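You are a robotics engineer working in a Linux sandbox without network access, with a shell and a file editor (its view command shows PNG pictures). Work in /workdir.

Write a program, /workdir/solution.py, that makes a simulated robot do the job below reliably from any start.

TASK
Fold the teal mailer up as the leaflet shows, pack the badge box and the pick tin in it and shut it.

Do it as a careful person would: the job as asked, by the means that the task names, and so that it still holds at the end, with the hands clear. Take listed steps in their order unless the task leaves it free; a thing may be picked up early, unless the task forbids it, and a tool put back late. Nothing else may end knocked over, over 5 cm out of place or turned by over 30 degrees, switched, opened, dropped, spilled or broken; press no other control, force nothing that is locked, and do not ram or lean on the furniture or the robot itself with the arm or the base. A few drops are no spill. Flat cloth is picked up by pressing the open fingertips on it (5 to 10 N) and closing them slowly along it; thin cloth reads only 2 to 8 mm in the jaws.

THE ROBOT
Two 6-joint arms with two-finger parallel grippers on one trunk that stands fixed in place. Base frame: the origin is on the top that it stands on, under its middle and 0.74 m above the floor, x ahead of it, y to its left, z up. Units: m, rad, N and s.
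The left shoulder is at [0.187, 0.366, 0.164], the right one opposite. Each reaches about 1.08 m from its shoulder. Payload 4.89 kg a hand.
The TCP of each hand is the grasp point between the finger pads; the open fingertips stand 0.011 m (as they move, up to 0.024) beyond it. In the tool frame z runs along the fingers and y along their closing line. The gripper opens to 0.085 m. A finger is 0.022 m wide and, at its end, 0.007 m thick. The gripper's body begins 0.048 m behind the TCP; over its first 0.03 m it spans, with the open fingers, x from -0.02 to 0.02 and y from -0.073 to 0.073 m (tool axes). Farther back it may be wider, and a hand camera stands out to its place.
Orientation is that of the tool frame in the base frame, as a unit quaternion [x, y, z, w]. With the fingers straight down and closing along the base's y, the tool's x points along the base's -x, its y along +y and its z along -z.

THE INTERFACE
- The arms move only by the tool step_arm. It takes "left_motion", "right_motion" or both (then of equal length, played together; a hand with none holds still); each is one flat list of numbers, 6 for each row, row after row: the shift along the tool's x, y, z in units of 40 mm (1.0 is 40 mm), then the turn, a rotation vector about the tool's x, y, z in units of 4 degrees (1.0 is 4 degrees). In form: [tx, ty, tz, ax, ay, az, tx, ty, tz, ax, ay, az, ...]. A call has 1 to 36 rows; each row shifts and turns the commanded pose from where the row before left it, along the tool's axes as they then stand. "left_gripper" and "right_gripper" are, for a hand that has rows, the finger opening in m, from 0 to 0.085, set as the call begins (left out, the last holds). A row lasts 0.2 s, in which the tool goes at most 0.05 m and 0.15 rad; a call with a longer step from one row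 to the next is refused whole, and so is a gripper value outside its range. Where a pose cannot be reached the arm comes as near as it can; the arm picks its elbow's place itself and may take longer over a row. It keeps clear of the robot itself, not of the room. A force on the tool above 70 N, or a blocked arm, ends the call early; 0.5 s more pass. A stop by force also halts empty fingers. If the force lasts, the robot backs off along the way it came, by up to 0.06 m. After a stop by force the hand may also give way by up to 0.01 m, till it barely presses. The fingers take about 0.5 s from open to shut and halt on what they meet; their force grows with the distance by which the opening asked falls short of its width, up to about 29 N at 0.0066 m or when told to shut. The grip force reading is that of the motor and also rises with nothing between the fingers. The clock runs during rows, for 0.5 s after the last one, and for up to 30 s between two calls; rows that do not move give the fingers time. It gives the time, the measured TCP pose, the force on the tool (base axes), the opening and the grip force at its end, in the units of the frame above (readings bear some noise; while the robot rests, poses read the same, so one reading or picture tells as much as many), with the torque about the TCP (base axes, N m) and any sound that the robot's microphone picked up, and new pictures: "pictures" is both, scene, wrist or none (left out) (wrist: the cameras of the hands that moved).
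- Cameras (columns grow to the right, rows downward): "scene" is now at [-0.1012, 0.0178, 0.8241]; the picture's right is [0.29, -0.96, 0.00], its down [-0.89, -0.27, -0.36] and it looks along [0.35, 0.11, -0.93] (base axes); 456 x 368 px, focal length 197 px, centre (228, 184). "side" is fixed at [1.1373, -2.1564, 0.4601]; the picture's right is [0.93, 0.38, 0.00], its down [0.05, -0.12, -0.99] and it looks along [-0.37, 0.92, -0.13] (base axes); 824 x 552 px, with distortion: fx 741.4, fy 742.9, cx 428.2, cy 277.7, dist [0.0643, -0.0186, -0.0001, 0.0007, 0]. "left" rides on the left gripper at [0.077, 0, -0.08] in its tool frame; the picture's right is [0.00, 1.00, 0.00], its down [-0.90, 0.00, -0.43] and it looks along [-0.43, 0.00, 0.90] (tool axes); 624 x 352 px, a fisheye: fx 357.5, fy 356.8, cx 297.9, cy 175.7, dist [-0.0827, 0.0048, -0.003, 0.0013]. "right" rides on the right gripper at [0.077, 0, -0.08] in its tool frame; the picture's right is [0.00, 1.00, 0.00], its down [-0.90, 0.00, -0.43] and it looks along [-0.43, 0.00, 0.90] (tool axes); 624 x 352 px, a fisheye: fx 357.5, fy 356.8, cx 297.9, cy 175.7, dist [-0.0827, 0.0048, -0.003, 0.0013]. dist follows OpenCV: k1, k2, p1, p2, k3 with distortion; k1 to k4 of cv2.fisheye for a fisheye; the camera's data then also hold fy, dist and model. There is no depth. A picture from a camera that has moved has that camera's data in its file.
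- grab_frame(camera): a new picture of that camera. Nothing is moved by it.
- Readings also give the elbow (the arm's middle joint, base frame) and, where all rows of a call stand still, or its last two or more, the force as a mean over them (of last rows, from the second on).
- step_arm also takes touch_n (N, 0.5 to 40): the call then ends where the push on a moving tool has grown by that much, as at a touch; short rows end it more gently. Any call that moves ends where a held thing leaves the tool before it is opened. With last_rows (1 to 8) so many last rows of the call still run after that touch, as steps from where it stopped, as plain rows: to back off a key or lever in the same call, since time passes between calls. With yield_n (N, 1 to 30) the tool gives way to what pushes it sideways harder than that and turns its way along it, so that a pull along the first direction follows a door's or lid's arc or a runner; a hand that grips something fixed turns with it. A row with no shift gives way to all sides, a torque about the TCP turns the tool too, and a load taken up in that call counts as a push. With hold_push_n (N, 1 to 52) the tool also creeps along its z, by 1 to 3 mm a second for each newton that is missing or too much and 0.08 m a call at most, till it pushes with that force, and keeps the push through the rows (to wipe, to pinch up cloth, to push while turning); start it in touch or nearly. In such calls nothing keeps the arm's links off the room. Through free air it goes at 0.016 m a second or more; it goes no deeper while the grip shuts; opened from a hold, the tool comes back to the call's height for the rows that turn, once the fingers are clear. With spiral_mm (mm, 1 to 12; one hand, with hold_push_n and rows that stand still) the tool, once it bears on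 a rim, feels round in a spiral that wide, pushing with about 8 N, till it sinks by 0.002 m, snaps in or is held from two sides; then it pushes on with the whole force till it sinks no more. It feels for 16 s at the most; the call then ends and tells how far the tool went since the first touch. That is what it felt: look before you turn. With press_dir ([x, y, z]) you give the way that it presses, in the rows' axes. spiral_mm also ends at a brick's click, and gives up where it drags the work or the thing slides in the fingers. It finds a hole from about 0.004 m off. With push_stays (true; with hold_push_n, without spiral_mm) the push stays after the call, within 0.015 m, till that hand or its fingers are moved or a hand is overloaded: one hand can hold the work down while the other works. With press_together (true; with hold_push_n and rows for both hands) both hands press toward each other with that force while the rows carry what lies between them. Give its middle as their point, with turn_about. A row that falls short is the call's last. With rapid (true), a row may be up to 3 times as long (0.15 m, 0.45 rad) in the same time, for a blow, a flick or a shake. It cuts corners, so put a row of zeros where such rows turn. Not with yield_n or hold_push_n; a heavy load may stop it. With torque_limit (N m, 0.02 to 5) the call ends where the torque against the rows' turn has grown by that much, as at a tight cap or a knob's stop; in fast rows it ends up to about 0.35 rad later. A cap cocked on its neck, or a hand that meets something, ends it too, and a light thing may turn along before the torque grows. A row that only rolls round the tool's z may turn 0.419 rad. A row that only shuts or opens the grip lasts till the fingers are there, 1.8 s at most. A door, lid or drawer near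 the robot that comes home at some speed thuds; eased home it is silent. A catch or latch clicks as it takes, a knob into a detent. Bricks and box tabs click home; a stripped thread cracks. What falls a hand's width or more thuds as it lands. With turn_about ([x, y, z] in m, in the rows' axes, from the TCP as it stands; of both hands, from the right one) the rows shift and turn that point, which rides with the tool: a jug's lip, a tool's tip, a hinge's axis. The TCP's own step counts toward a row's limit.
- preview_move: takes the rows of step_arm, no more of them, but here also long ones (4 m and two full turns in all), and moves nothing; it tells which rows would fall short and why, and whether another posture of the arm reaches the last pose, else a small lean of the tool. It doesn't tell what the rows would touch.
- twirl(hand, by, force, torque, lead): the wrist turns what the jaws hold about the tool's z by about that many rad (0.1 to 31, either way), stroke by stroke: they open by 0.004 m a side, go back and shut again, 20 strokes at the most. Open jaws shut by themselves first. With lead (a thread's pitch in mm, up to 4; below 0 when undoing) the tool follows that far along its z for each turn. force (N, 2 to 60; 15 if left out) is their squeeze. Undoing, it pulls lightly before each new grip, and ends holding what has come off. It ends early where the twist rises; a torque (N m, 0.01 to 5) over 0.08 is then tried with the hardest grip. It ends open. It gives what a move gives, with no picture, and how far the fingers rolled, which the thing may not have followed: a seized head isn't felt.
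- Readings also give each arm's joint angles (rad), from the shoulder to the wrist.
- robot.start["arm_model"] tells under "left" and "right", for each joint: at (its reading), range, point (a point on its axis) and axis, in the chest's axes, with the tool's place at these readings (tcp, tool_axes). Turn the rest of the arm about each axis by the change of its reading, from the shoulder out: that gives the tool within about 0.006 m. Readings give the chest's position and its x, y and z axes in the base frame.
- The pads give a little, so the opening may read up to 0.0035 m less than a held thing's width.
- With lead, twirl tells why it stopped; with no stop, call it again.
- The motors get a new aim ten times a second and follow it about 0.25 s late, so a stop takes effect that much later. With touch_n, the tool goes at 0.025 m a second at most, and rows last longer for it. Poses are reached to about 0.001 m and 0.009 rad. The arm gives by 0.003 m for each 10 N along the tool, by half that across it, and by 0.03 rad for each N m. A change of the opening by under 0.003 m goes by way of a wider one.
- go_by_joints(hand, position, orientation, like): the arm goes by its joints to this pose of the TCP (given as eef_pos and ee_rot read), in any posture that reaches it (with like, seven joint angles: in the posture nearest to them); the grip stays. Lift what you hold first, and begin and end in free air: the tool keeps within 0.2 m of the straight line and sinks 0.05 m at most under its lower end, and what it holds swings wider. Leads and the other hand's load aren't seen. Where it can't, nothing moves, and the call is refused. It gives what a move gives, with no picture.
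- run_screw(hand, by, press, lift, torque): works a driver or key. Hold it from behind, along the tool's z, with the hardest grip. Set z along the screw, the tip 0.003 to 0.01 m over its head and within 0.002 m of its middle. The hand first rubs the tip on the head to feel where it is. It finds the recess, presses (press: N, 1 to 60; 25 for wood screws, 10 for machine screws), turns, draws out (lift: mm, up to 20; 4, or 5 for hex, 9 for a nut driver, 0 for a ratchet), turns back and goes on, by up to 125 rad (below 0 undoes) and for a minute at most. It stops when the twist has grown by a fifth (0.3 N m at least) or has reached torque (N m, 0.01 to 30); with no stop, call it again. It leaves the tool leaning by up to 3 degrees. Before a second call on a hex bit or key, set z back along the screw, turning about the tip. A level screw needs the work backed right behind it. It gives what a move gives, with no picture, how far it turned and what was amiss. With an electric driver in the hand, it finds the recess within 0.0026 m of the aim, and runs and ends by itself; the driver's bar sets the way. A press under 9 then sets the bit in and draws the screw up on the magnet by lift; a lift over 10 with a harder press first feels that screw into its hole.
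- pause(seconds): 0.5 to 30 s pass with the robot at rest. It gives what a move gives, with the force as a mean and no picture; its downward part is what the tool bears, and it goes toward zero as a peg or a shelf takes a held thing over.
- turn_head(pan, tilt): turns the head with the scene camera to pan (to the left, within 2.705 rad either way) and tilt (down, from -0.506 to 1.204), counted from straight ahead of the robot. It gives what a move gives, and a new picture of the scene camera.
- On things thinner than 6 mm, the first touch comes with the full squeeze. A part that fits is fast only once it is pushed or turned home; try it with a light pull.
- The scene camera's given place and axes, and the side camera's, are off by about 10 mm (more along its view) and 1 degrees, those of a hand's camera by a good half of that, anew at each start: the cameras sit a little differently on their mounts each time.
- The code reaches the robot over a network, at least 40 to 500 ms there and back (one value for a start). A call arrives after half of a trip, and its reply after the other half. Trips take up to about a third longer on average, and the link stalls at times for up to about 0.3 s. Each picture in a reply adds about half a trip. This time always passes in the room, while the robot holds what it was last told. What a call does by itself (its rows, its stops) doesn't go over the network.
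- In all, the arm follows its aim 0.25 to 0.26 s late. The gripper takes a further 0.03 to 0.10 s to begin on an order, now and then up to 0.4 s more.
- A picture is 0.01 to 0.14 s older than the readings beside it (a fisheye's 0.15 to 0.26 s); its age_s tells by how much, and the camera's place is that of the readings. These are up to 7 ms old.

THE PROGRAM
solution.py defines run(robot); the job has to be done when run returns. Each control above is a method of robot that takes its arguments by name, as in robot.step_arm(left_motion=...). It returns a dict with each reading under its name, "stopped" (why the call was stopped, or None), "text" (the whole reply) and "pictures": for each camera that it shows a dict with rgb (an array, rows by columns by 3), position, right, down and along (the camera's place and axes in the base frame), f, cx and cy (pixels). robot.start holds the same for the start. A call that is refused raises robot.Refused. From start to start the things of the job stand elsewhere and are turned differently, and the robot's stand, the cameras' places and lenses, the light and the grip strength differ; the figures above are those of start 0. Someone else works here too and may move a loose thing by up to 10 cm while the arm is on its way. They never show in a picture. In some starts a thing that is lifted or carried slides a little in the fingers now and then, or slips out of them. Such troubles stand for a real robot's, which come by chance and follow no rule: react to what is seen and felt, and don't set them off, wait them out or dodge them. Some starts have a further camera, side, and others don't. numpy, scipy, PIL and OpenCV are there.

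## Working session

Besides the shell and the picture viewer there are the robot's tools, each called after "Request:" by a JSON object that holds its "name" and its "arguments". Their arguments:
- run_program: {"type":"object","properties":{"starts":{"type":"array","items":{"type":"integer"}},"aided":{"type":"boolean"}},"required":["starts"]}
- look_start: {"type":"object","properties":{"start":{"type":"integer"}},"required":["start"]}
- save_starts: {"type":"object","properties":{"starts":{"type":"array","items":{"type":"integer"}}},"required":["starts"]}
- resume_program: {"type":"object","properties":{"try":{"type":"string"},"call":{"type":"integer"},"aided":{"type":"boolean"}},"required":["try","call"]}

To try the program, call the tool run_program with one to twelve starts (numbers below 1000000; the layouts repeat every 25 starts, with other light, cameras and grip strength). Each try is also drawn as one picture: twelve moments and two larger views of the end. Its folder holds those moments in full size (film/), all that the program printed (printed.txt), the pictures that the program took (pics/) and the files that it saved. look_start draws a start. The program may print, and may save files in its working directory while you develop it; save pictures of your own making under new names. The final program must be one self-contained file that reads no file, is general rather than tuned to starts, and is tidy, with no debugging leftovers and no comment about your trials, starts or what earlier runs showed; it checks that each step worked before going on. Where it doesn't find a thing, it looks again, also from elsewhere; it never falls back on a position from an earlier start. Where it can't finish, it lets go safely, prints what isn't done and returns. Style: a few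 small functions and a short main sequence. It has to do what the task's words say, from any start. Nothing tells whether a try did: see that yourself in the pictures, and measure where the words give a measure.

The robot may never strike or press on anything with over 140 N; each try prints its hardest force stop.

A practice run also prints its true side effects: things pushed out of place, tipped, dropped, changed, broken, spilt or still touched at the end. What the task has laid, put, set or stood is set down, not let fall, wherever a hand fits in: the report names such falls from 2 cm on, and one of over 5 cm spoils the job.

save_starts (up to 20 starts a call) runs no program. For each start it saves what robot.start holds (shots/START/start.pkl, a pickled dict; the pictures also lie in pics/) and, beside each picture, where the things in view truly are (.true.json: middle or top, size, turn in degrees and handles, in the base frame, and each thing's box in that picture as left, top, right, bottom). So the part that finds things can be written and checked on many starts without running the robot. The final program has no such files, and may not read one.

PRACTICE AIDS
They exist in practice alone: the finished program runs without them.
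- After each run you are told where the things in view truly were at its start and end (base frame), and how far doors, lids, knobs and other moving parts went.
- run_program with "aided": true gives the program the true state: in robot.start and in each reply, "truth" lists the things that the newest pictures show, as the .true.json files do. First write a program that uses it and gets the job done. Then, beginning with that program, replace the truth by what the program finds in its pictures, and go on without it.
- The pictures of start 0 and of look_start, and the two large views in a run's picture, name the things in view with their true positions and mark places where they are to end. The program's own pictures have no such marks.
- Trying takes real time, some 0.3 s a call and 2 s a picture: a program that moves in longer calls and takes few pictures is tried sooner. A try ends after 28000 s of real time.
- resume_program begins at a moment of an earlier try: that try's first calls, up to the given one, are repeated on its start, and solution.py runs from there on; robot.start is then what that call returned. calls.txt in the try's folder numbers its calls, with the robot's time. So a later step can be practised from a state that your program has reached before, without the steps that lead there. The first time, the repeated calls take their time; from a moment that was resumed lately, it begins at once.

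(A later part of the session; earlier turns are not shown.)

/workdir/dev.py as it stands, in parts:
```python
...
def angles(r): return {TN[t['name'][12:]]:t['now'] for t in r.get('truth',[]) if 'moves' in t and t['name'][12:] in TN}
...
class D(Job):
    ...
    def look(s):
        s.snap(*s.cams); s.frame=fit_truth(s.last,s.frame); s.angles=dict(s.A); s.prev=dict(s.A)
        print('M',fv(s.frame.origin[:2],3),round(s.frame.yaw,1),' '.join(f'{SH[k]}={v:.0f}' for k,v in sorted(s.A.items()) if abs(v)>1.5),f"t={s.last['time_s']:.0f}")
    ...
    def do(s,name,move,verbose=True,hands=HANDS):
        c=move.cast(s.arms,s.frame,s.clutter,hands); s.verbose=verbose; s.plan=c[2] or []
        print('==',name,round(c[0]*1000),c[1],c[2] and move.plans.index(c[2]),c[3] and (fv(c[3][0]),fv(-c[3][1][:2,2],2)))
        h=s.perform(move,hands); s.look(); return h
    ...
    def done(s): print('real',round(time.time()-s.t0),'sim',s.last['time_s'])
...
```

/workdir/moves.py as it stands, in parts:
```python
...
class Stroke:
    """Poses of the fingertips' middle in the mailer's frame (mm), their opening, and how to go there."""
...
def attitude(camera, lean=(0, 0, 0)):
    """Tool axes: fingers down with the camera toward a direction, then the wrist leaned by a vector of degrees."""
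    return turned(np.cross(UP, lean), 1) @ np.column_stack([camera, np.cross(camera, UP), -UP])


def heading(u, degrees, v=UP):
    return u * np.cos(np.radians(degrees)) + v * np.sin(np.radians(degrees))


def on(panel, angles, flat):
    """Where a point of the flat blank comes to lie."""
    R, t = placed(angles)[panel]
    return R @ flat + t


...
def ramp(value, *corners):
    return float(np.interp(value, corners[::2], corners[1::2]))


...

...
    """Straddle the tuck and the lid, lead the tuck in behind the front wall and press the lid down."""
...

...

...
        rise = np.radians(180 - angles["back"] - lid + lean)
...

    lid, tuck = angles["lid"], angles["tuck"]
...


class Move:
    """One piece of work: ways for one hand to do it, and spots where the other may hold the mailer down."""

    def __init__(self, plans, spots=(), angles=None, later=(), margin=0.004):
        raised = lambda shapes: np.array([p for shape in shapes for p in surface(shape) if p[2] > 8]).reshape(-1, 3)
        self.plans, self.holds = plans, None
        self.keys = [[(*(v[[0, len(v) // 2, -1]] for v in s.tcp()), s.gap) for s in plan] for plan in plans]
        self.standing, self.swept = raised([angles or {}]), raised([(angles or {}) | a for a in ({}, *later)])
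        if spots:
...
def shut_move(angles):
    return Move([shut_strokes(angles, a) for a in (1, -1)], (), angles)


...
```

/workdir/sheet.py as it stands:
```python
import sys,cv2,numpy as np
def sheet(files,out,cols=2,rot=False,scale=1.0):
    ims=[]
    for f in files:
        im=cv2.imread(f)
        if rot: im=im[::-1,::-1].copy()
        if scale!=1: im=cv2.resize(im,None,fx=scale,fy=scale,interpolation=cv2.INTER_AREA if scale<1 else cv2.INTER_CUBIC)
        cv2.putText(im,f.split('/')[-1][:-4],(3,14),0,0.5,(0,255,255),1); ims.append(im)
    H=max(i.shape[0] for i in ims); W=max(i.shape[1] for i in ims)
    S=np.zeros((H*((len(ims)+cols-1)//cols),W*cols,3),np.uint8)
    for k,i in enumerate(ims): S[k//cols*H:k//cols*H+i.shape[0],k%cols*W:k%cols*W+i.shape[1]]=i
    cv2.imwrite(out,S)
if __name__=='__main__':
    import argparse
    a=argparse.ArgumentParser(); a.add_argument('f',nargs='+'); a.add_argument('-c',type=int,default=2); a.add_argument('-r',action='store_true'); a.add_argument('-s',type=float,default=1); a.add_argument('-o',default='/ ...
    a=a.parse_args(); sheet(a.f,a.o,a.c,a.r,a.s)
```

```bash
cd /workdir; grep -n "" runs/071_start4/calls.txt | sed -n '325,349p' | awk '{printf "%s:%s:%s ", $1,$2,substr($4,1,4)}'; echo; python3 - <<'E'
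s=open('moves.py').read()
a=s.index('def shut_strokes'); b=s.index('class Move')
s=s[:a]+'''def shut_strokes(angles, facing):
    """Straddle the tuck and the lid, lead the tuck in behind the front wall and press the lid down."""
    outside = lambda lid, tuck, y: on("tuck" if y > 213.5 else "lid", angles | {"lid": lid, "tuck": tuck}, [0, y, -1.5])

    def pose(tip, gap, lean=0):
        """The pose that has the front fingertip at a point, or for a gap below zero the back one."""
        return tip + gap / 2 * heading(Y, lean), attitude(facing * X, -lean * Y)

    def fork(lid, lean, gap=34, tuck=112):
        rise = np.radians(180 - angles["back"] - lid - lean)
        depth = gap / (1 / np.tan(rise) + 1 / np.tan(np.radians(tuck) - rise))
        return pose(outside(lid, tuck, 215.7 - depth / np.sin(rise)), -gap, lean) if False else \\
            pose(outside(lid, tuck, 213.4) + (2.3 - depth / np.sin(rise)) * heading(Y, angles["back"] + lid), -gap, lean)

    lid, tuck = angles["lid"], angles["tuck"]
    above = lambda z: pose(outside(lid, tuck, 245) + z * UP, 50)
    down = [pose(outside(*a, 245), 50) for a in np.linspace((lid, tuck), (8, 105), 6)]
    back = lambda lid, gap, lean=0: pose(outside(lid, 0, 185), -gap, lean)
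    last = 160 - angles["back"]
    return [Stroke([above(55), above(12)] + down, 50, step=0.008),
            Stroke([fork(a, ramp(a, 36, 0, last, 32)) for a in np.linspace(9, last, 14)], 34, step=0.008, touch_n=15),
            Stroke([back(last, 34, a) for a in (25, 12, 0)], 34),
            Stroke([back(last + 4, 64), back(last + 8, 64)], 64),
            Stroke([back(last + 30, 64)], 64, touch_n=12, feel=None, dwell=10),
            Stroke([back(last + 10, 64), (back(last, 64)[0] + 50 * UP, back(last, 64)[1])], 64, step=0.015)]


'''+s[b:]
s=s.replace('''        return pose(outside(lid, tuck, 215.7 - depth / np.sin(rise)), -gap, lean) if False else \\
            pose(outside(lid, tuck, 213.4) + (2.3 - depth / np.sin(rise)) * heading(Y, angles["back"] + lid), -gap, lean)
''','''        return pose(outside(lid, 0, 215.7 - depth / np.sin(rise)), -gap, lean)
''')
s=s.replace("rise = np.radians(180 - angles[\"back\"] - lid - lean)","rise = np.radians(180 - angles[\"back\"] - lid + lean)")
s=s.replace("shut_strokes(angles, 0, a)","shut_strokes(angles, a)")
open('moves.py','w').write(s)
E
python3 - <<'E'
exec(open('/workdir/lab.py').read())
A={'back':86,'lid':0,'tuck':60}
for s in shut_strokes(A,1): print(s.gap,[(*(p-s.gap*500*R[:,1]*np.sign(R[1,1])).round().astype(int)[1:].tolist(),*(p+s.gap*500*R[:,1]*np.sign(R[1,1])).round().astype(int)[1:].tolist()) for p,R in s.poses])
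for L in(9,39,74): print(L,[on('tuck',A|{'lid':L,'tuck':112},[0,y,-1.5]).round()[1:] for y in(213.5,243.5,266)])
E
```

```text
325:325:597.8:grab 326:326:601.0:step 327:327:605.9:step 328:328:606.7:go_b 329:329:606.8:grab 330:330:610.5:step 331:331:610.6:grab 332:332:610.8:grab 333:333:613.5:step 334:334:615.5:step 335:335:615.6:grab 336:336:615.7:grab 337:337:617.6:step 338:338:617.8:grab 339:339:617.9:grab 340:340:619.6:step 341:341:621.6:step 342:342:621.7:grab 343:343:621.9:grab 344:344:623.5:step 345:345:624.8:step 346:346:635.4:paus 347:347:636.5:step 348:348:637.8:step 349:349:637.9:grab 
0.05 [(38, 236, 88, 236), (38, 193, 88, 193), (38, 181, 88, 181), (33, 176, 83, 176), (28, 171, 78, 171), (24, 165, 74, 165), (21, 159, 71, 159), (19, 153, 69, 153)]
0.034 [(16, 148, 50, 148), (9, 144, 43, 144), (3, 140, 37, 140), (-3, 136, 31, 136), (-9, 131, 25, 131), (-14, 126, 20, 126), (-19, 121, 15, 122), (-24, 114, 10, 118), (-28, 107, 6, 114), (-32, 100, 1, 109), (-35, 92, -3, 104), (-37, 85, -6, 98), (-39, 77, -9, 92), (-40, 69, -11, 87)]
0.034 [(-43, 73, -12, 87), (-45, 80, -12, 87), (-46, 87, -12, 87)]
0.064 [(-78, 82, -14, 82), (-79, 77, -15, 77)]
0.064 [(-80, 49, -16, 49)]
0.064 [(-80, 75, -16, 75), (-76, 137, -12, 137)]
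9 [array([ 47., 163.]), array([ 20., 150.]), array([  0., 139.])]
39 [array([ -3., 145.]), array([-19., 120.]), array([-32., 101.])]
74 [array([-41.,  95.]), array([-40.,  65.]), array([-39.,  43.])]
```

```bash
cd /workdir; cat > solution.py <<'E'
exec(open('/workdir/dev.py').read())
A={'front':86,'back':86,'lid':0,'tuck':60,'wing+':99,'wing-':95}|{k+m:90 for k in('front ear','back ear','outer','top','inner') for m in '+-'}
def split(m,k,n):
  for P in m.plans:
    s=P[k]; P[k:k+1]=[Stroke(s.poses[i:i+n],s.gap*1000,**(s.how if i+n>=len(s.poses) else s.how|{'dwell':0})) for i in range(0,len(s.poses),n)]
  return m
def run(robot):
  x=D(robot,A); x.dec=1; x.gap={'left':0,'right':0.04}; x.wrist=True
  try:
    x.shots=(4,6,8); x.shotcams=('left',)
    x.do('shut',split(shut_move(x.angles),1,4))
    x.last=robot.pause(seconds=20); x.look()
  except Stuck as e: print('STUCK',e)
  x.done()
E
```

```text
(no output)
```

Request:
{"name": "resume_program", "arguments": {"try": "071_start4", "call": 325, "aided": true}}

```text
start 4: the program ran to its end; ended at 659 s after 25 calls; force stops 0; side effects: none; picture: runs/072_start4/film.png
truly, at the start (base frame, m): teal mailer middle [0.301, 0.001, 0.002], turned 112.0 degrees; badge box middle [0.221, -0.269, 0.009], turned -117.0 degrees; teal mailer inside top [0.297, 0.0, 0.003], turned 112.0 degrees; pick tin middle [0.378, 0.355, 0.008], turned -39.0 degrees; teal mailer left inner wall middle [0.369, -0.163, 0.002], turned to 0.0 degrees (shut 90.0, open 0.0); teal mailer left front ear middle [0.415, -0.063, 0.002], turned to -0.0 degrees (shut 90.0, open 0.0); teal mailer left wall top middle [0.357, -0.133, 0.002], turned to 0.0 degrees (shut 90.0, open 0.0); teal mailer left outer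 wall middle [0.344, -0.103, 0.002], turned to -0.0 degrees (shut 90.0, open 0.0); teal mailer left back ear middle [0.266, -0.124, 0.002], turned to 0.0 degrees (shut 90.0, open 0.0); teal mailer front wall middle [0.377, 0.033, 0.002], turned to 0.0 degrees (shut 90.0, open 0.0)
truly, at the end (base frame, m): teal mailer middle [0.313, 0.01, 0.002], turned 94.0 degrees; badge box middle [0.32, 0.001, 0.012], turned 97.0 degrees; teal mailer inside top [0.309, 0.01, 0.003], turned 94.0 degrees; pick tin middle [0.319, 0.009, 0.028], turned 94.0 degrees; teal mailer lid middle [0.309, 0.01, 0.058], turned to 94.4 degrees (shut 90.0, open 0.0); teal mailer front wall middle [0.367, 0.014, 0.031], turned to 85.7 degrees (shut 90.0, open 0.0); teal mailer tuck flap middle [0.361, 0.013, 0.03], turned to 84.7 degrees (shut 90.0, open 0.0); teal mailer left wall top middle [0.319, -0.07, 0.06], turned to 93.0 degrees (shut 90.0, open 0.0); teal mailer right wall top middle [0.307, 0.09, 0.06], turned to 93.1 degrees (shut 90.0, open 0.0); teal mailer left lid wing middle [0.314, -0.061, 0.037], turned to 94.5 degrees (shut 90.0, open 0.0); teal mailer right lid wing middle [0.304, 0.079, 0.037], turned to 97.6 degrees (shut 90.0, open 0.0); teal mailer left front ear middle [0.35, -0.068, 0.031], turned to 89.4 degrees (shut 90.0, open 0.0); teal mailer right front ear middle [0.339, 0.092, 0.031], turned to 89.4 degrees (shut 90.0, open 0.0); teal mailer left inner wall middle [0.318, -0.066, 0.031], turned to 86.3 degrees (shut 90.0, open 0.0); teal mailer right inner wall middle [0.308, 0.086, 0.031], turned to 86.2 degrees (shut 90.0, open 0.0); teal mailer left outer wall middle [0.319, -0.074, 0.031], turned to 89.5 degrees (shut 90.0, open 0.0)
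truly, parts that move: teal mailer left inner wall turns from 90 (shut) to 0 (open) degrees: 0 at the start, 0 to 86.4 on the way, 86.3 at the end; teal mailer left front ear turns from 90 (shut) to 0 (open) degrees: -0 at the start, -0 to 89.4 on the way, 89.4 at the end; teal mailer left wall top turns from 90 (shut) to 0 (open) degrees: 0 at the start, 0 to 94.1 on the way, 93 at the end; teal mailer left outer wall turns from 90 (shut) to 0 (open) degrees: -0 at the start, -0 to 90.5 on the way, 89.5 at the end; teal mailer left back ear turns from 90 (shut) to 0 (open) degrees: 0 at the start, 0 to 90.2 on the way, 89.4 at the end; teal mailer front wall turns from 90 (shut) to 0 (open) degrees: 0 at the start, 0 to 85.8 on the way, 85.7 at the end; teal mailer left lid wing turns from 90 (shut) to 0 (open) degrees: 0.5 at the start, 0.5 to 160 on the way, 94.5 at the end; teal mailer right wall top turns from 90 (shut) to 0 (open) degrees: 92.9 at the start, 92.9 to 94 on the way, 93.1 at the end
M (0.314 0.009) 94.0 B=86 eB+=89 eB-=90 F=86 eF+=89 eF-=90 i+=86 i-=90 o+=90 o-=90 t+=93 t-=93 tuck=60 w+=98 w-=95 t=598
== shut 30 left 0 None
  TRAVEL CHANGED {'inner-': 86.2}
0 l (0 45 155) g50 F(2.0 -0.0 3.0) i-=86 lid=10 tuck=100 
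1 l (1 15 136) g35 F(0.6 -0.1 5.4) lid=21 tuck=110 
2 l (0 -8 118) g36 F(-1.1 -0.3 4.0) lid=41 tuck=106 
3 l (0 -21 91) g35 F(0.8 -1.7 3.1) lid=62 tuck=102 (0 4)0/0
4 l (1 -26 78) g35 F(0.3 1.1 3.1) lid=73 tuck=96 (1 7)0/0
5 l (0 -28 86) g34 F(1.0 -0.7 2.9)  (1 4)0/0
6 l (-0 -47 76) g64 F(0.2 0.6 1.6) lid=81 tuck=94 
7 l (-0 -48 58) g65 F(0.6 -0.8 5.1) lid=94 tuck=85 
8 l (0 -42 138) g64 F(-0.4 0.3 -0.2)  
M (0.313 0.010) 94.0 B=87 eB+=89 eB-=89 F=86 eF+=89 eF-=89 i+=86 i-=86 lid=94 o+=90 o-=90 t+=93 t-=93 tuck=85 w+=98 w-=94 t=638
M (0.313 0.010) 94.0 B=87 eB+=89 eB-=89 F=86 eF+=89 eF-=89 i+=86 i-=86 lid=94 o+=90 o-=90 t+=93 t-=93 tuck=85 w+=98 w-=94 t=659
real 70 sim 659.1
```

```bash
cd /workdir; sed -n 1,40p lib0.py; cat rect.py | head -40; python3 -c "
import pickle;d=pickle.load(open('shots/4/start.pkl','rb'));print({k:v for k,v in d['pictures']['left'].items() if k!='rgb'})"
```

```text
import numpy as np, cv2, json
from scipy.spatial.transform import Rotation as Rot, Slerp
np.set_printoptions(precision=4, suppress=True, linewidth=200)
def unit(v):
    v=np.asarray(v,float); return v/np.linalg.norm(v)
def frame(z,y):
    z=unit(z); y=np.asarray(y,float); y=unit(y-z*(y@z)); return np.column_stack([np.cross(y,z),y,z])
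CAM_P=np.array([0.077,0,-0.08]); CAM_R=np.column_stack([[0,1,0],[-0.9023,0,-0.4311],[-0.4311,0,0.9023]])
def cam_pose(eye,target,right):
    a=unit(np.subtract(target,eye)); r=np.asarray(right,float); r=unit(r-a*(r@a)); d=np.cross(a,r)
    R=np.column_stack([r,d,a])@CAM_R.T
    return np.asarray(eye)-R@CAM_P,R
class Bot:
    def __init__(s,robot):
        s.r=robot; s.last=robot.start; s.cmd={}
        for h in('left','right'): s.sync(h)
    def pose(s,h): return np.array(s.last[h+'_eef_pos']),Rot.from_quat(s.last[h+'_ee_rot']).as_matrix()
    def sync(s,h): s.cmd[h]=s.pose(h)
    def rows(s,h,way,step=0.045,turn=0.14):
        p,R=s.cmd[h]; out=[]
        for q,Q in way:
            q=np.asarray(q,float); Q=R if Q is None else Q
            rv=Rot.from_matrix(R.T@Q).as_rotvec()
            n=max(1,int(np.ceil(max(np.linalg.norm(q-p)/step,np.linalg.norm(rv)/turn))))
            dp=(q-p)/n; dR=Rot.from_rotvec(rv/n).as_matrix()
            for i in range(n):
                out.append(np.r_[R.T@dp/0.04,rv/n/np.radians(4)]); R=R@dR; p=p+dp
        return out,(p,R)
    def move(s,h,way,step=0.045,turn=0.14,grip=None,**kw):
        rows,end=s.rows(h,way,step,turn)
        for i in range(0,len(rows),36):
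            a={h+'_motion':[float(x) for x in np.ravel(rows[i:i+36])]}
            if grip is not None: a[h+'_gripper']=grip
            s.last=s.r.step_arm(**a,**kw)
            if s.last['stopped']: print('stopped',s.last['stopped']); s.sync(h); return s.last
        s.cmd[h]=end
        return s.last
    def joints(s,h,p,R,**kw):
        s.last=s.r.go_by_joints(hand=h,position=[float(x) for x in p],orientation=[float(x) for x in Rot.from_matrix(R).as_quat()],**kw); s.sync(h); return s.last
def project(pic,P,corr=None):
exec(open('/workdir/lib0.py').read())
import pickle
from scipy.optimize import least_squares
S=[s['pictures']['right'] for s in pickle.load(open('runs/005_start4/shots.pkl','rb'))]
c=np.array([0.301,0.001,0.003]); a=np.radians(112.2); X=np.array([np.cos(a),np.sin(a),0]); Y=np.array([-X[1],X[0],0])
k=2500
xs=np.arange(-0.22,0.22,1/k); ys=np.arange(0.28,-0.13,-1/k)
G=c+xs[None,:,None]*X+ys[:,None,None]*Y
def rect(p,corr,G=G):
    uv=project(p,G,corr).astype(np.float32)
    im=cv2.remap(p['rgb'],uv[...,0],uv[...,1],cv2.INTER_CUBIC)
    ok=(uv[...,0]>2)&(uv[...,0]<600)&(uv[...,1]>2)&(uv[...,1]<349)&~((uv[...,1]>225)&((uv[...,0]<185)|(uv[...,0]>405)))
    return im,ok,uv
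def tealness(im):
    f=im.astype(np.float32)+4; return np.clip((f[...,1]-f[...,0])/(f[...,1]+f[...,0]),-0.1,0.2)
T=[cv2.GaussianBlur(tealness(p['rgb']),(0,0),1.2) for p in S]
Gs=G[::3,::3]
def res(corr):
    V=[];M=[]
    for p,t in zip(S,T):
        uv=project(p,Gs,corr).astype(np.float32)
        from scipy.ndimage import map_coordinates
        V.append(map_coordinates(t,[uv[...,1],uv[...,0]],order=1))
    V=np.array(V); m=(V*OK).sum(0)/np.maximum(OK.sum(0),1)
    return (V-m)[OK]
corr=np.zeros(6)
for it in range(2):
    OK=np.array([rect(p,corr,Gs)[1]&(np.linalg.norm(Gs[...,:2]-p['position'][:2],axis=-1)<p['position'][2]*0.75) for p in S])
    OK=np.array([cv2.erode(o.astype(np.uint8),np.ones((9,9)))>0 for o in OK])
    r=least_squares(lambda x:res((x-1)*0.01),corr*100+1,diff_step=0.01,max_nfev=15); corr=(r.x-1)*0.01; print(corr,r.cost)
np.save('tmp/corr4.npy',corr)
acc=0;W=0
for p in S:
    im,ok,uv=rect(p,corr); d=np.linalg.norm(G-p['position'],axis=-1)
    w=ok*(1/d**6)*(p['position'][2]/d)**12+1e-9
    acc=acc+im*w[...,None]; W=W+w
out=(acc/W[...,None]).astype(np.uint8); np.save('tmp/flat.npy',out)
cv2.imwrite('tmp/flat.png',out[...,::-1])
{'position': array([0.5135, 0.328 , 0.4216]), 'right': array([-6.e-04,  1.e+00, -4.e-04]), 'down': array([9.020e-01, 8.000e-04, 4.318e-01]), 'along': array([ 4.318e-01, -1.000e-04, -9.020e-01]), 'f': 357.5, 'cx': 297.9, 'cy': 175.7, 'fy': 356.8, 'dist': array([-0.0827,  0.0048, -0.003 ,  0.0013]), 'model': 'fisheye', 'age_s': 0.218}
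```

```bash
cd /workdir; python3 sheet.py -c 2 runs/072_start4/shot04left.png runs/072_start4/shot08left.png runs/068_start4/shot03left.png shots/15/pics/000_left.png
```

```text
(no output)
```

View /workdir/tmp/s.png

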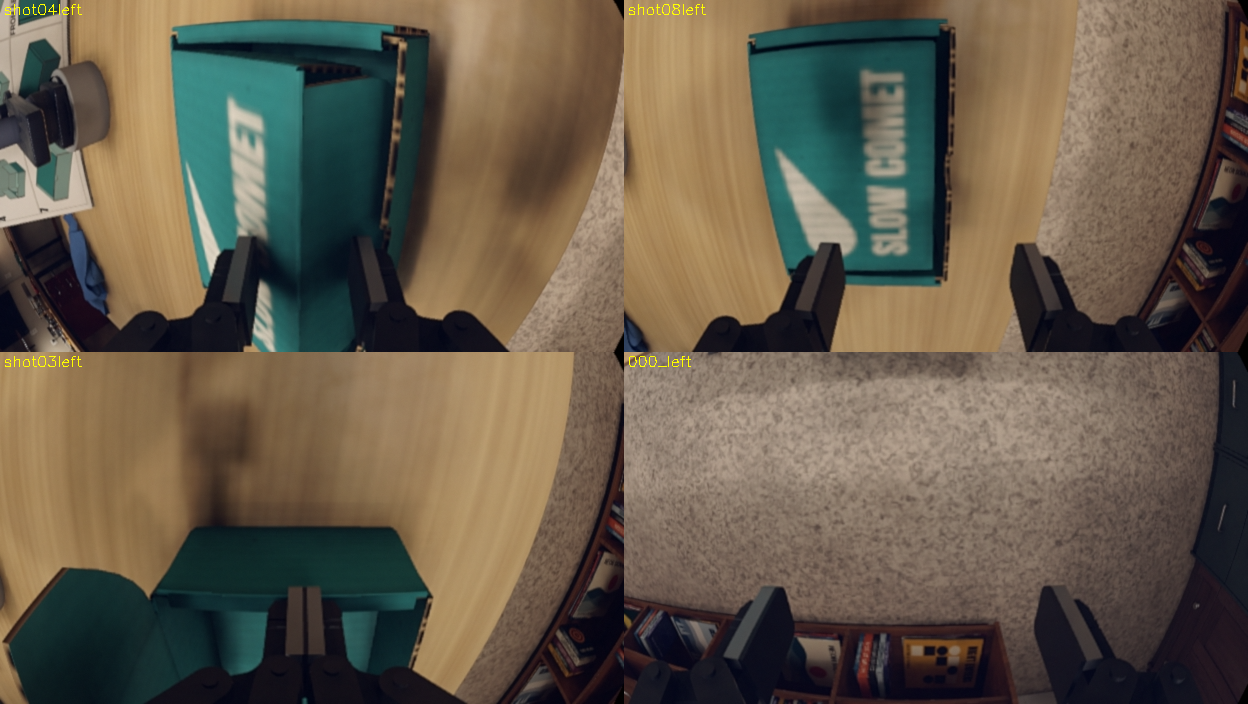

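```bash
cd /workdir; wc -l kin.py rig.py model.py moves.py job.py dev.py lab.py mock.py lib0.py; cat kin.py rig.py
```

```text
   52 kin.py
  224 rig.py
   78 model.py
  392 moves.py
   53 job.py
   95 dev.py
   29 lab.py
   16 mock.py
  109 lib0.py
 1048 total
import numpy as np
from scipy.spatial.transform import Rotation
UP = np.array([0.0, 0.0, 1.0])
def unit(v):
    v = np.asarray(v, float)
    return v / np.linalg.norm(v, axis=-1, keepdims=True)
def dot(a, b):
    return (a * b).sum(-1)
class Arm:
    def __init__(self, model, chest):
        p = np.array(model["point"]) + chest
        axis = np.array(model["axis"])
        self.base = p[0]
        self.flip = np.array([1.0, axis[0][2], 1.0])
        across = unit(axis[1]) * self.flip[1]
        flat = lambda v: np.linalg.norm(v - across * (v @ across))
        self.upper, self.fore = flat(p[3] - p[1]), flat(p[4] - p[3])
        self.offset = (p[5] - p[0]) @ across
        self.link = (p[6] - p[5]) @ unit(axis[5]) * -self.flip[1]
        self.tool = (model["tcp"] + chest - p[5]) @ np.array(model["tool_axes"])[2]
        self.range = np.array(model["range"])[[0, 1, 3, 4, 5, 6]]
    def joints(self, p, R):
        x, z = R[..., 0] * self.flip, R[..., 2] * self.flip
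        w = (p - self.base) * self.flip - self.tool * z
        with np.errstate(invalid="ignore"):
            pan = np.arctan2(w[..., 1], w[..., 0]) - np.arcsin(self.offset / np.hypot(w[..., 0], w[..., 1]))
            f = np.stack([np.cos(pan), np.sin(pan), 0 * pan], -1)
            n = np.cross(UP, f)
            u = unit(np.cross(z, n))
            a, b = dot(w - self.link * u, f), (w - self.link * u)[..., 2]
            elbow = np.arccos((a * a + b * b - self.upper ** 2 - self.fore ** 2) / (2 * self.upper * self.fore))
        lift = np.arctan2(a, b) - np.arctan2(self.fore * np.sin(elbow), self.upper + self.fore * np.cos(elbow))
        pitch = np.arctan2(-u[..., 2], dot(u, f))
        roll = np.arctan2(-dot(x, np.cross(z, u)), -dot(x, u))
        return np.stack([pan, lift, elbow, lift + elbow - pitch, np.arccos(dot(z, n)), roll], -1)
    def chain(self, q):
        c = lambda a: np.cos(a)[..., None]
        s = lambda a: np.sin(a)[..., None]
        pan, lift, elbow, wrist, swing, roll = np.moveaxis(q, -1, 0)
        f = np.stack([np.cos(pan), np.sin(pan), 0 * pan], -1)
        n = np.cross(UP, f)
        pitch = lift + elbow - wrist
        u = f * c(pitch) - UP * s(pitch)
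        z = -(f * s(pitch) + UP * c(pitch)) * s(swing) + n * c(swing)
        x = -u * c(roll) - np.cross(z, u) * s(roll)
        e = self.upper * (f * s(lift) + UP * c(lift))
        w1 = e + self.fore * (f * s(lift + elbow) + UP * c(lift + elbow))
        w2 = w1 + self.offset * n
        w3 = w2 + self.link * u
        pts = np.stack([0 * n, self.offset * n, e + self.offset * n, e, w1, w2, w3, w3 + self.tool * z], -2)
        x, z = x * self.flip, z * self.flip
        return self.base + pts * self.flip, np.stack([x, np.cross(z, x), z], -1)
HANDS = ("left", "right")
LINK_RADII = np.array([70, 65, 58, 63, 48, 51, 51, 45, 40, 20, 12, 12, 25]) / 1000
POST = np.array([[[0, 0, 0], [0, 0, 0.22]], [[0, 0, 0.22], [-0.1, 0, 0.8]],
                 [[0, 0, 0.08], [0.05, 0, 0.08]], [[-0.1, 0, 0.78], [-0.1, 0, 0.84]]], float)
POST_RADII = np.array([0.045, 0.032, 0.032, 0.11])
JOINT_PACE = np.array([3.0, 3.0, 2.5, 1.5, 1.2, 1.0])
JOINT_SPREAD = np.array([0.4, 0.25, 0.3, 0.4, 0.2, 0.6])
GIVE = 0.0003
ASIDE = [(0.42, 0.42, 0.36), (0.32, 0.75, 0.34)]


class Stuck(Exception):
    """A step cannot be carried out as planned."""


def reach(gap):
    """How far the fingertips stand beyond the TCP at an opening."""
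    return np.sqrt(0.0575 ** 2 - (gap / 2 - 0.0055) ** 2) - 0.033


def hand_capsules(p, R, gap):
    """End points of the capsules that enclose the gripper's body, knuckles, fingers and camera."""
    wide, tip = 0.043 + 0.14 * gap, gap / 2 + 0.002
    ends = [[(0, 0, -0.16), (0, 0, -0.09)], [(0, -wide, -0.068), (0, wide, -0.068)],
            [(0, -tip, 0.005), (0, -wide, -0.06)], [(0, tip, 0.005), (0, wide, -0.06)],
            [(0.03, 0, -0.12), (0.08, 0, -0.095)]]
    return p[..., None, None, :] + np.einsum("...ij,cej->...cei", R, ends)


def capsules(arm, q, gap):
    """End points of the capsules that enclose an arm, from its column to its hand camera."""
    P, R = arm.chain(q)
    hand = hand_capsules(P[..., 7, :], R, gap)
    line = np.concatenate([P[..., :1, :] * [1, 1, 0], P[..., :7, :], hand[..., 0, :1, :]], -2)
    return np.concatenate([np.stack([line[..., :-1, :], line[..., 1:, :]], -2), hand], -3)


def clear_of(links, radii, points):
    """Least distance between a set of capsules and a cloud of points."""
    if not len(points):
        return np.ones(links.shape[:-3])
    a, d = links[..., 0, :], links[..., 1, :] - links[..., 0, :]
    along, dd = d @ points.T - dot(d, a)[..., None], dot(d, d)[..., None]
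    t = np.clip(along / dd, 0, 1)
    square = dot(points, points) - 2 * a @ points.T + dot(a, a)[..., None] - 2 * t * along + t * t * dd
    return (np.sqrt(np.abs(square.min(-1))) - radii).min(-1)


def apart(a, radii_a, b, radii_b):
    """Least distance between two sets of capsules."""
    p, q = a[..., :, None, 0, :], b[..., None, :, 0, :]
    d, e, r = a[..., :, None, 1, :] - p, b[..., None, :, 1, :] - q, p - q
    dd, ee, de, dr, er = dot(d, d), dot(e, e) + 1e-12, dot(d, e), dot(d, r), dot(e, r)
    s = np.clip((de * er - ee * dr) / (dd * ee - de * de + 1e-12), 0, 1)
    t = np.clip((de * s + er) / ee, 0, 1)
    s = np.clip((de * t - dr) / dd, 0, 1)
    between = np.linalg.norm(r + s[..., None] * d - t[..., None] * e, axis=-1)
    return (between - radii_a[:, None] - radii_b).min((-2, -1))


def aside(hand):
    """Poses in which a hand is out of the other's way."""
    return [(np.multiply(p, [1, 1 if hand == "left" else -1, 1]), np.diag([-1.0, 1, -1])) for p in ASIDE]


def freedom(arm, q, links):
    """Room left to the joint limits, the head post and the arm's own lower links, in metres."""
    limits = (np.minimum(q - arm.range[:, 0], arm.range[:, 1] - q).min(-1) - 0.04) * 0.2
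    bent = (np.sin(q[..., 4]) - 0.3) * 0.2
    post = apart(links[..., 2:, :, :], LINK_RADII[2:], POST, POST_RADII)
    own = apart(links[..., 6:, :, :], LINK_RADII[6:], links[..., :3, :, :], LINK_RADII[:3])
    return np.nan_to_num(np.min([limits, bent, post, own], 0), nan=-1.0)


class Rig:
    """Both arms: keeps the commanded poses, plans free moves and sends rows."""

    def __init__(self, robot, model):
        self.robot, self.last = robot, robot.start
        chest = np.array(robot.start["chest position"])
        self.arms = {h: Arm(model[h], chest) for h in HANDS}
        self.gap = {h: min(max(robot.start[h + "_finger_gap"], 0.0), 0.085) for h in HANDS}
        self.aim = {h: self.pose(h) for h in HANDS}
        self.things = np.zeros((0, 3))
        self.random = np.random.default_rng(0)

    def pose(self, hand):
        return np.array(self.last[hand + "_eef_pos"]), Rotation.from_quat(self.last[hand + "_ee_rot"]).as_matrix()

    def force(self, hand):
        return np.array(self.last[hand + "_force"])

    def rows(self, hand, way, step, turn):
        p, R = self.aim[hand]
        rows = []
        for q, Q in way:
            twist = Rotation.from_matrix(R.T @ Q).as_rotvec()
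            n = max(1, int(np.ceil(max(np.linalg.norm(q - p) / step, np.linalg.norm(twist) / turn))))
            shift, spin = (q - p) / n, Rotation.from_rotvec(twist / n).as_matrix()
            for _ in range(n):
                row = np.r_[R.T @ shift / 0.04, twist / n / np.radians(4)]
                p, R = p + shift, R @ spin
                rows.append((row, (p, R)))
        return rows

    def follow(self, hand, way, gap=None, step=0.045, turn=0.14, **options):
        """Lead the TCP through poses. Returns why it was stopped, or None."""
        if gap is not None:
            self.gap[hand] = float(gap)
        rows = self.rows(hand, way, step, turn)
        for i in range(0, len(rows), 36):
            part = rows[i:i + 36]
            motion = {hand + "_motion": [float(v) for row, _ in part for v in row], hand + "_gripper": self.gap[hand]}
            self.last = self.robot.step_arm(**motion, **options)
            self.aim[hand] = part[-1][1]
            missed = np.linalg.norm(self.pose(hand)[0] - GIVE * self.force(hand) - self.aim[hand][0]) > 0.02
            if "hold_push_n" in options:
                p, R = self.pose(hand)
                self.aim[hand], missed = (p - GIVE * self.force(hand), R), False
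            if self.last["stopped"] or missed:
                self.aim[hand] = self.pose(hand)
                return self.last["stopped"] or "fell short"
        return None

    def wait(self, hand, rows=2, gap=None, **options):
        return self.follow(hand, [self.aim[hand]] * rows, gap, **options)

    def settle(self, hand, within=0.0008):
        """In free air, take out the difference between the commanded and the measured pose."""
        goal = self.aim[hand]
        for _ in range(2):
            p, R = self.pose(hand)
            if np.linalg.norm(p - goal[0]) < within and np.abs(R - goal[1]).max() < 0.012:
                return
            self.aim[hand] = p, R
            self.follow(hand, [goal])

    def room(self, hand, q, gap, others):
        """Room around the arm, in metres, for each posture in q."""
        arm = self.arms[hand]
        links = capsules(arm, q, gap)
        room = np.minimum(freedom(arm, q, links), apart(links[:, 2:], LINK_RADII[2:], others, LINK_RADII))
        room = np.minimum(room, (links[:, 4:, :, 2].min(-1) - LINK_RADII[4:]).min(-1))
        room = np.minimum(room, clear_of(links[:, 4:], LINK_RADII[4:] + 0.005, self.things))
        return np.nan_to_num(room, nan=-1.0)

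    def route(self, hand, poses, gap, others):
        """Postures of a clear way between two poses, found by growing a tree of ways from each; or None."""
        arm = self.arms[hand]
        ends = np.array([arm.joints(*pose) for pose in poses])
        tight = self.room(hand, ends, gap, others)
        if not np.isfinite(ends).all() or tight[1] < -0.012:
            return None
        length = lambda a, b: np.linalg.norm((b - a) * JOINT_PACE, axis=-1)
        line = lambda a, b: np.linspace(a, b, int(length(a, b) / 0.07) + 2)[1:]

        def clear(a, b):
            q = line(a, b)
            need = np.minimum(0.02, (tight + 0.02 * length(q[:, None], ends)).min(1) - 0.003)
            return all((self.room(hand, q[i::6], gap, others) >= need[i::6]).all() for i in range(min(6, len(q))))

        trees, lifts = [[[q]] for q in ends], (0, 0.05, 0.11, 0.2)
        for i in range(500):
            side, (p, R) = i % 2, poses[i % 2]
            if i < 2 * len(lifts):
                way, q = trees[side][0], arm.joints(p + UP * lifts[i // 2], R)
            else:
                way = trees[side][self.random.integers(len(trees[side]))]
                pull = (ends[1 - side] - way[-1]) * self.random.uniform(0, 0.5)
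                q = way[-1] + self.random.uniform(0.1, 1) * (pull + self.random.normal(0, 1, 6) * JOINT_SPREAD)
            if not np.isfinite(q).all() or not clear(way[-1], q):
                continue
            trees[side].append(way + [q])
            rest = min(trees[1 - side], key=lambda other: length(other[-1], q))
            if clear(q, rest[-1]):
                corners, out = (way + [q] + rest[::-1])[::1 - 2 * side], []
                while len(corners) > 1:
                    skip = next((k for k in range(len(corners) - 1, 1, -1) if clear(corners[0], corners[k])), 1)
                    out.append(line(corners[0], corners[skip]))
                    corners = corners[skip:]
                return np.vstack(out)
        return None

    def sequence(self, stops, at, seen):
        """Moves of one arm at a time that bring both to their last stop, by way of the others if need be."""
        if all(at[hand] == len(stops[hand]) - 1 for hand in HANDS):
            return []
        for back, (hand, other) in itertools.product((1, 2, 3), (HANDS, HANDS[::-1])):
            then = at | {hand: len(stops[hand]) - back}
            if then[hand] <= at[hand] or then in seen:
                continue
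            (start, gap), (goal, new_gap) = stops[hand][at[hand]], stops[hand][then[hand]]
            pose, other_gap = stops[other][at[other]]
            others = capsules(self.arms[other], self.arms[other].joints(*pose), other_gap)
            q = self.route(hand, (start, goal), max(gap, new_gap), others)
            if q is not None:
                seen.append(then)
                rest = self.sequence(stops, then, seen)
                if rest is not None:
                    return [(hand, q, goal, new_gap)] + rest
        return None

    def travel(self, hand, postures, goal, gap):
        P, R = self.arms[hand].chain(postures)
        way, (p, Q) = [], self.aim[hand]
        for i in range(len(P) - 1):
            if np.linalg.norm(P[i + 1, -1] - p) > 0.045 or np.trace(Q.T @ R[i + 1]) < 1 + 2 * np.cos(0.14):
                p, Q = P[i, -1], R[i]
                way.append((p, Q))
        return self.follow(hand, way + [goal], gap)

    def arrange(self, goals):
        """Bring the hands through free air to their goals, each a pose and an opening; one with none goes aside."""
        for _ in range(3):
            stops = {}
            for hand in HANDS:
                now, goal = (self.aim[hand], self.gap[hand]), goals.get(hand)
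                stops[hand] = [now] + [(pose, now[1]) for pose in aside(hand)] + [goal] * bool(goal)
                if np.allclose(np.vstack(now[0]), np.vstack(stops[hand][-1][0])) and now[1] == stops[hand][-1][1]:
                    stops[hand] = [now]
            moves = self.sequence(stops, dict.fromkeys(HANDS, 0), [])
            if moves is not None and not any(self.travel(*move) for move in moves):
                return
        raise Stuck("there is no clear way for the arms")
```

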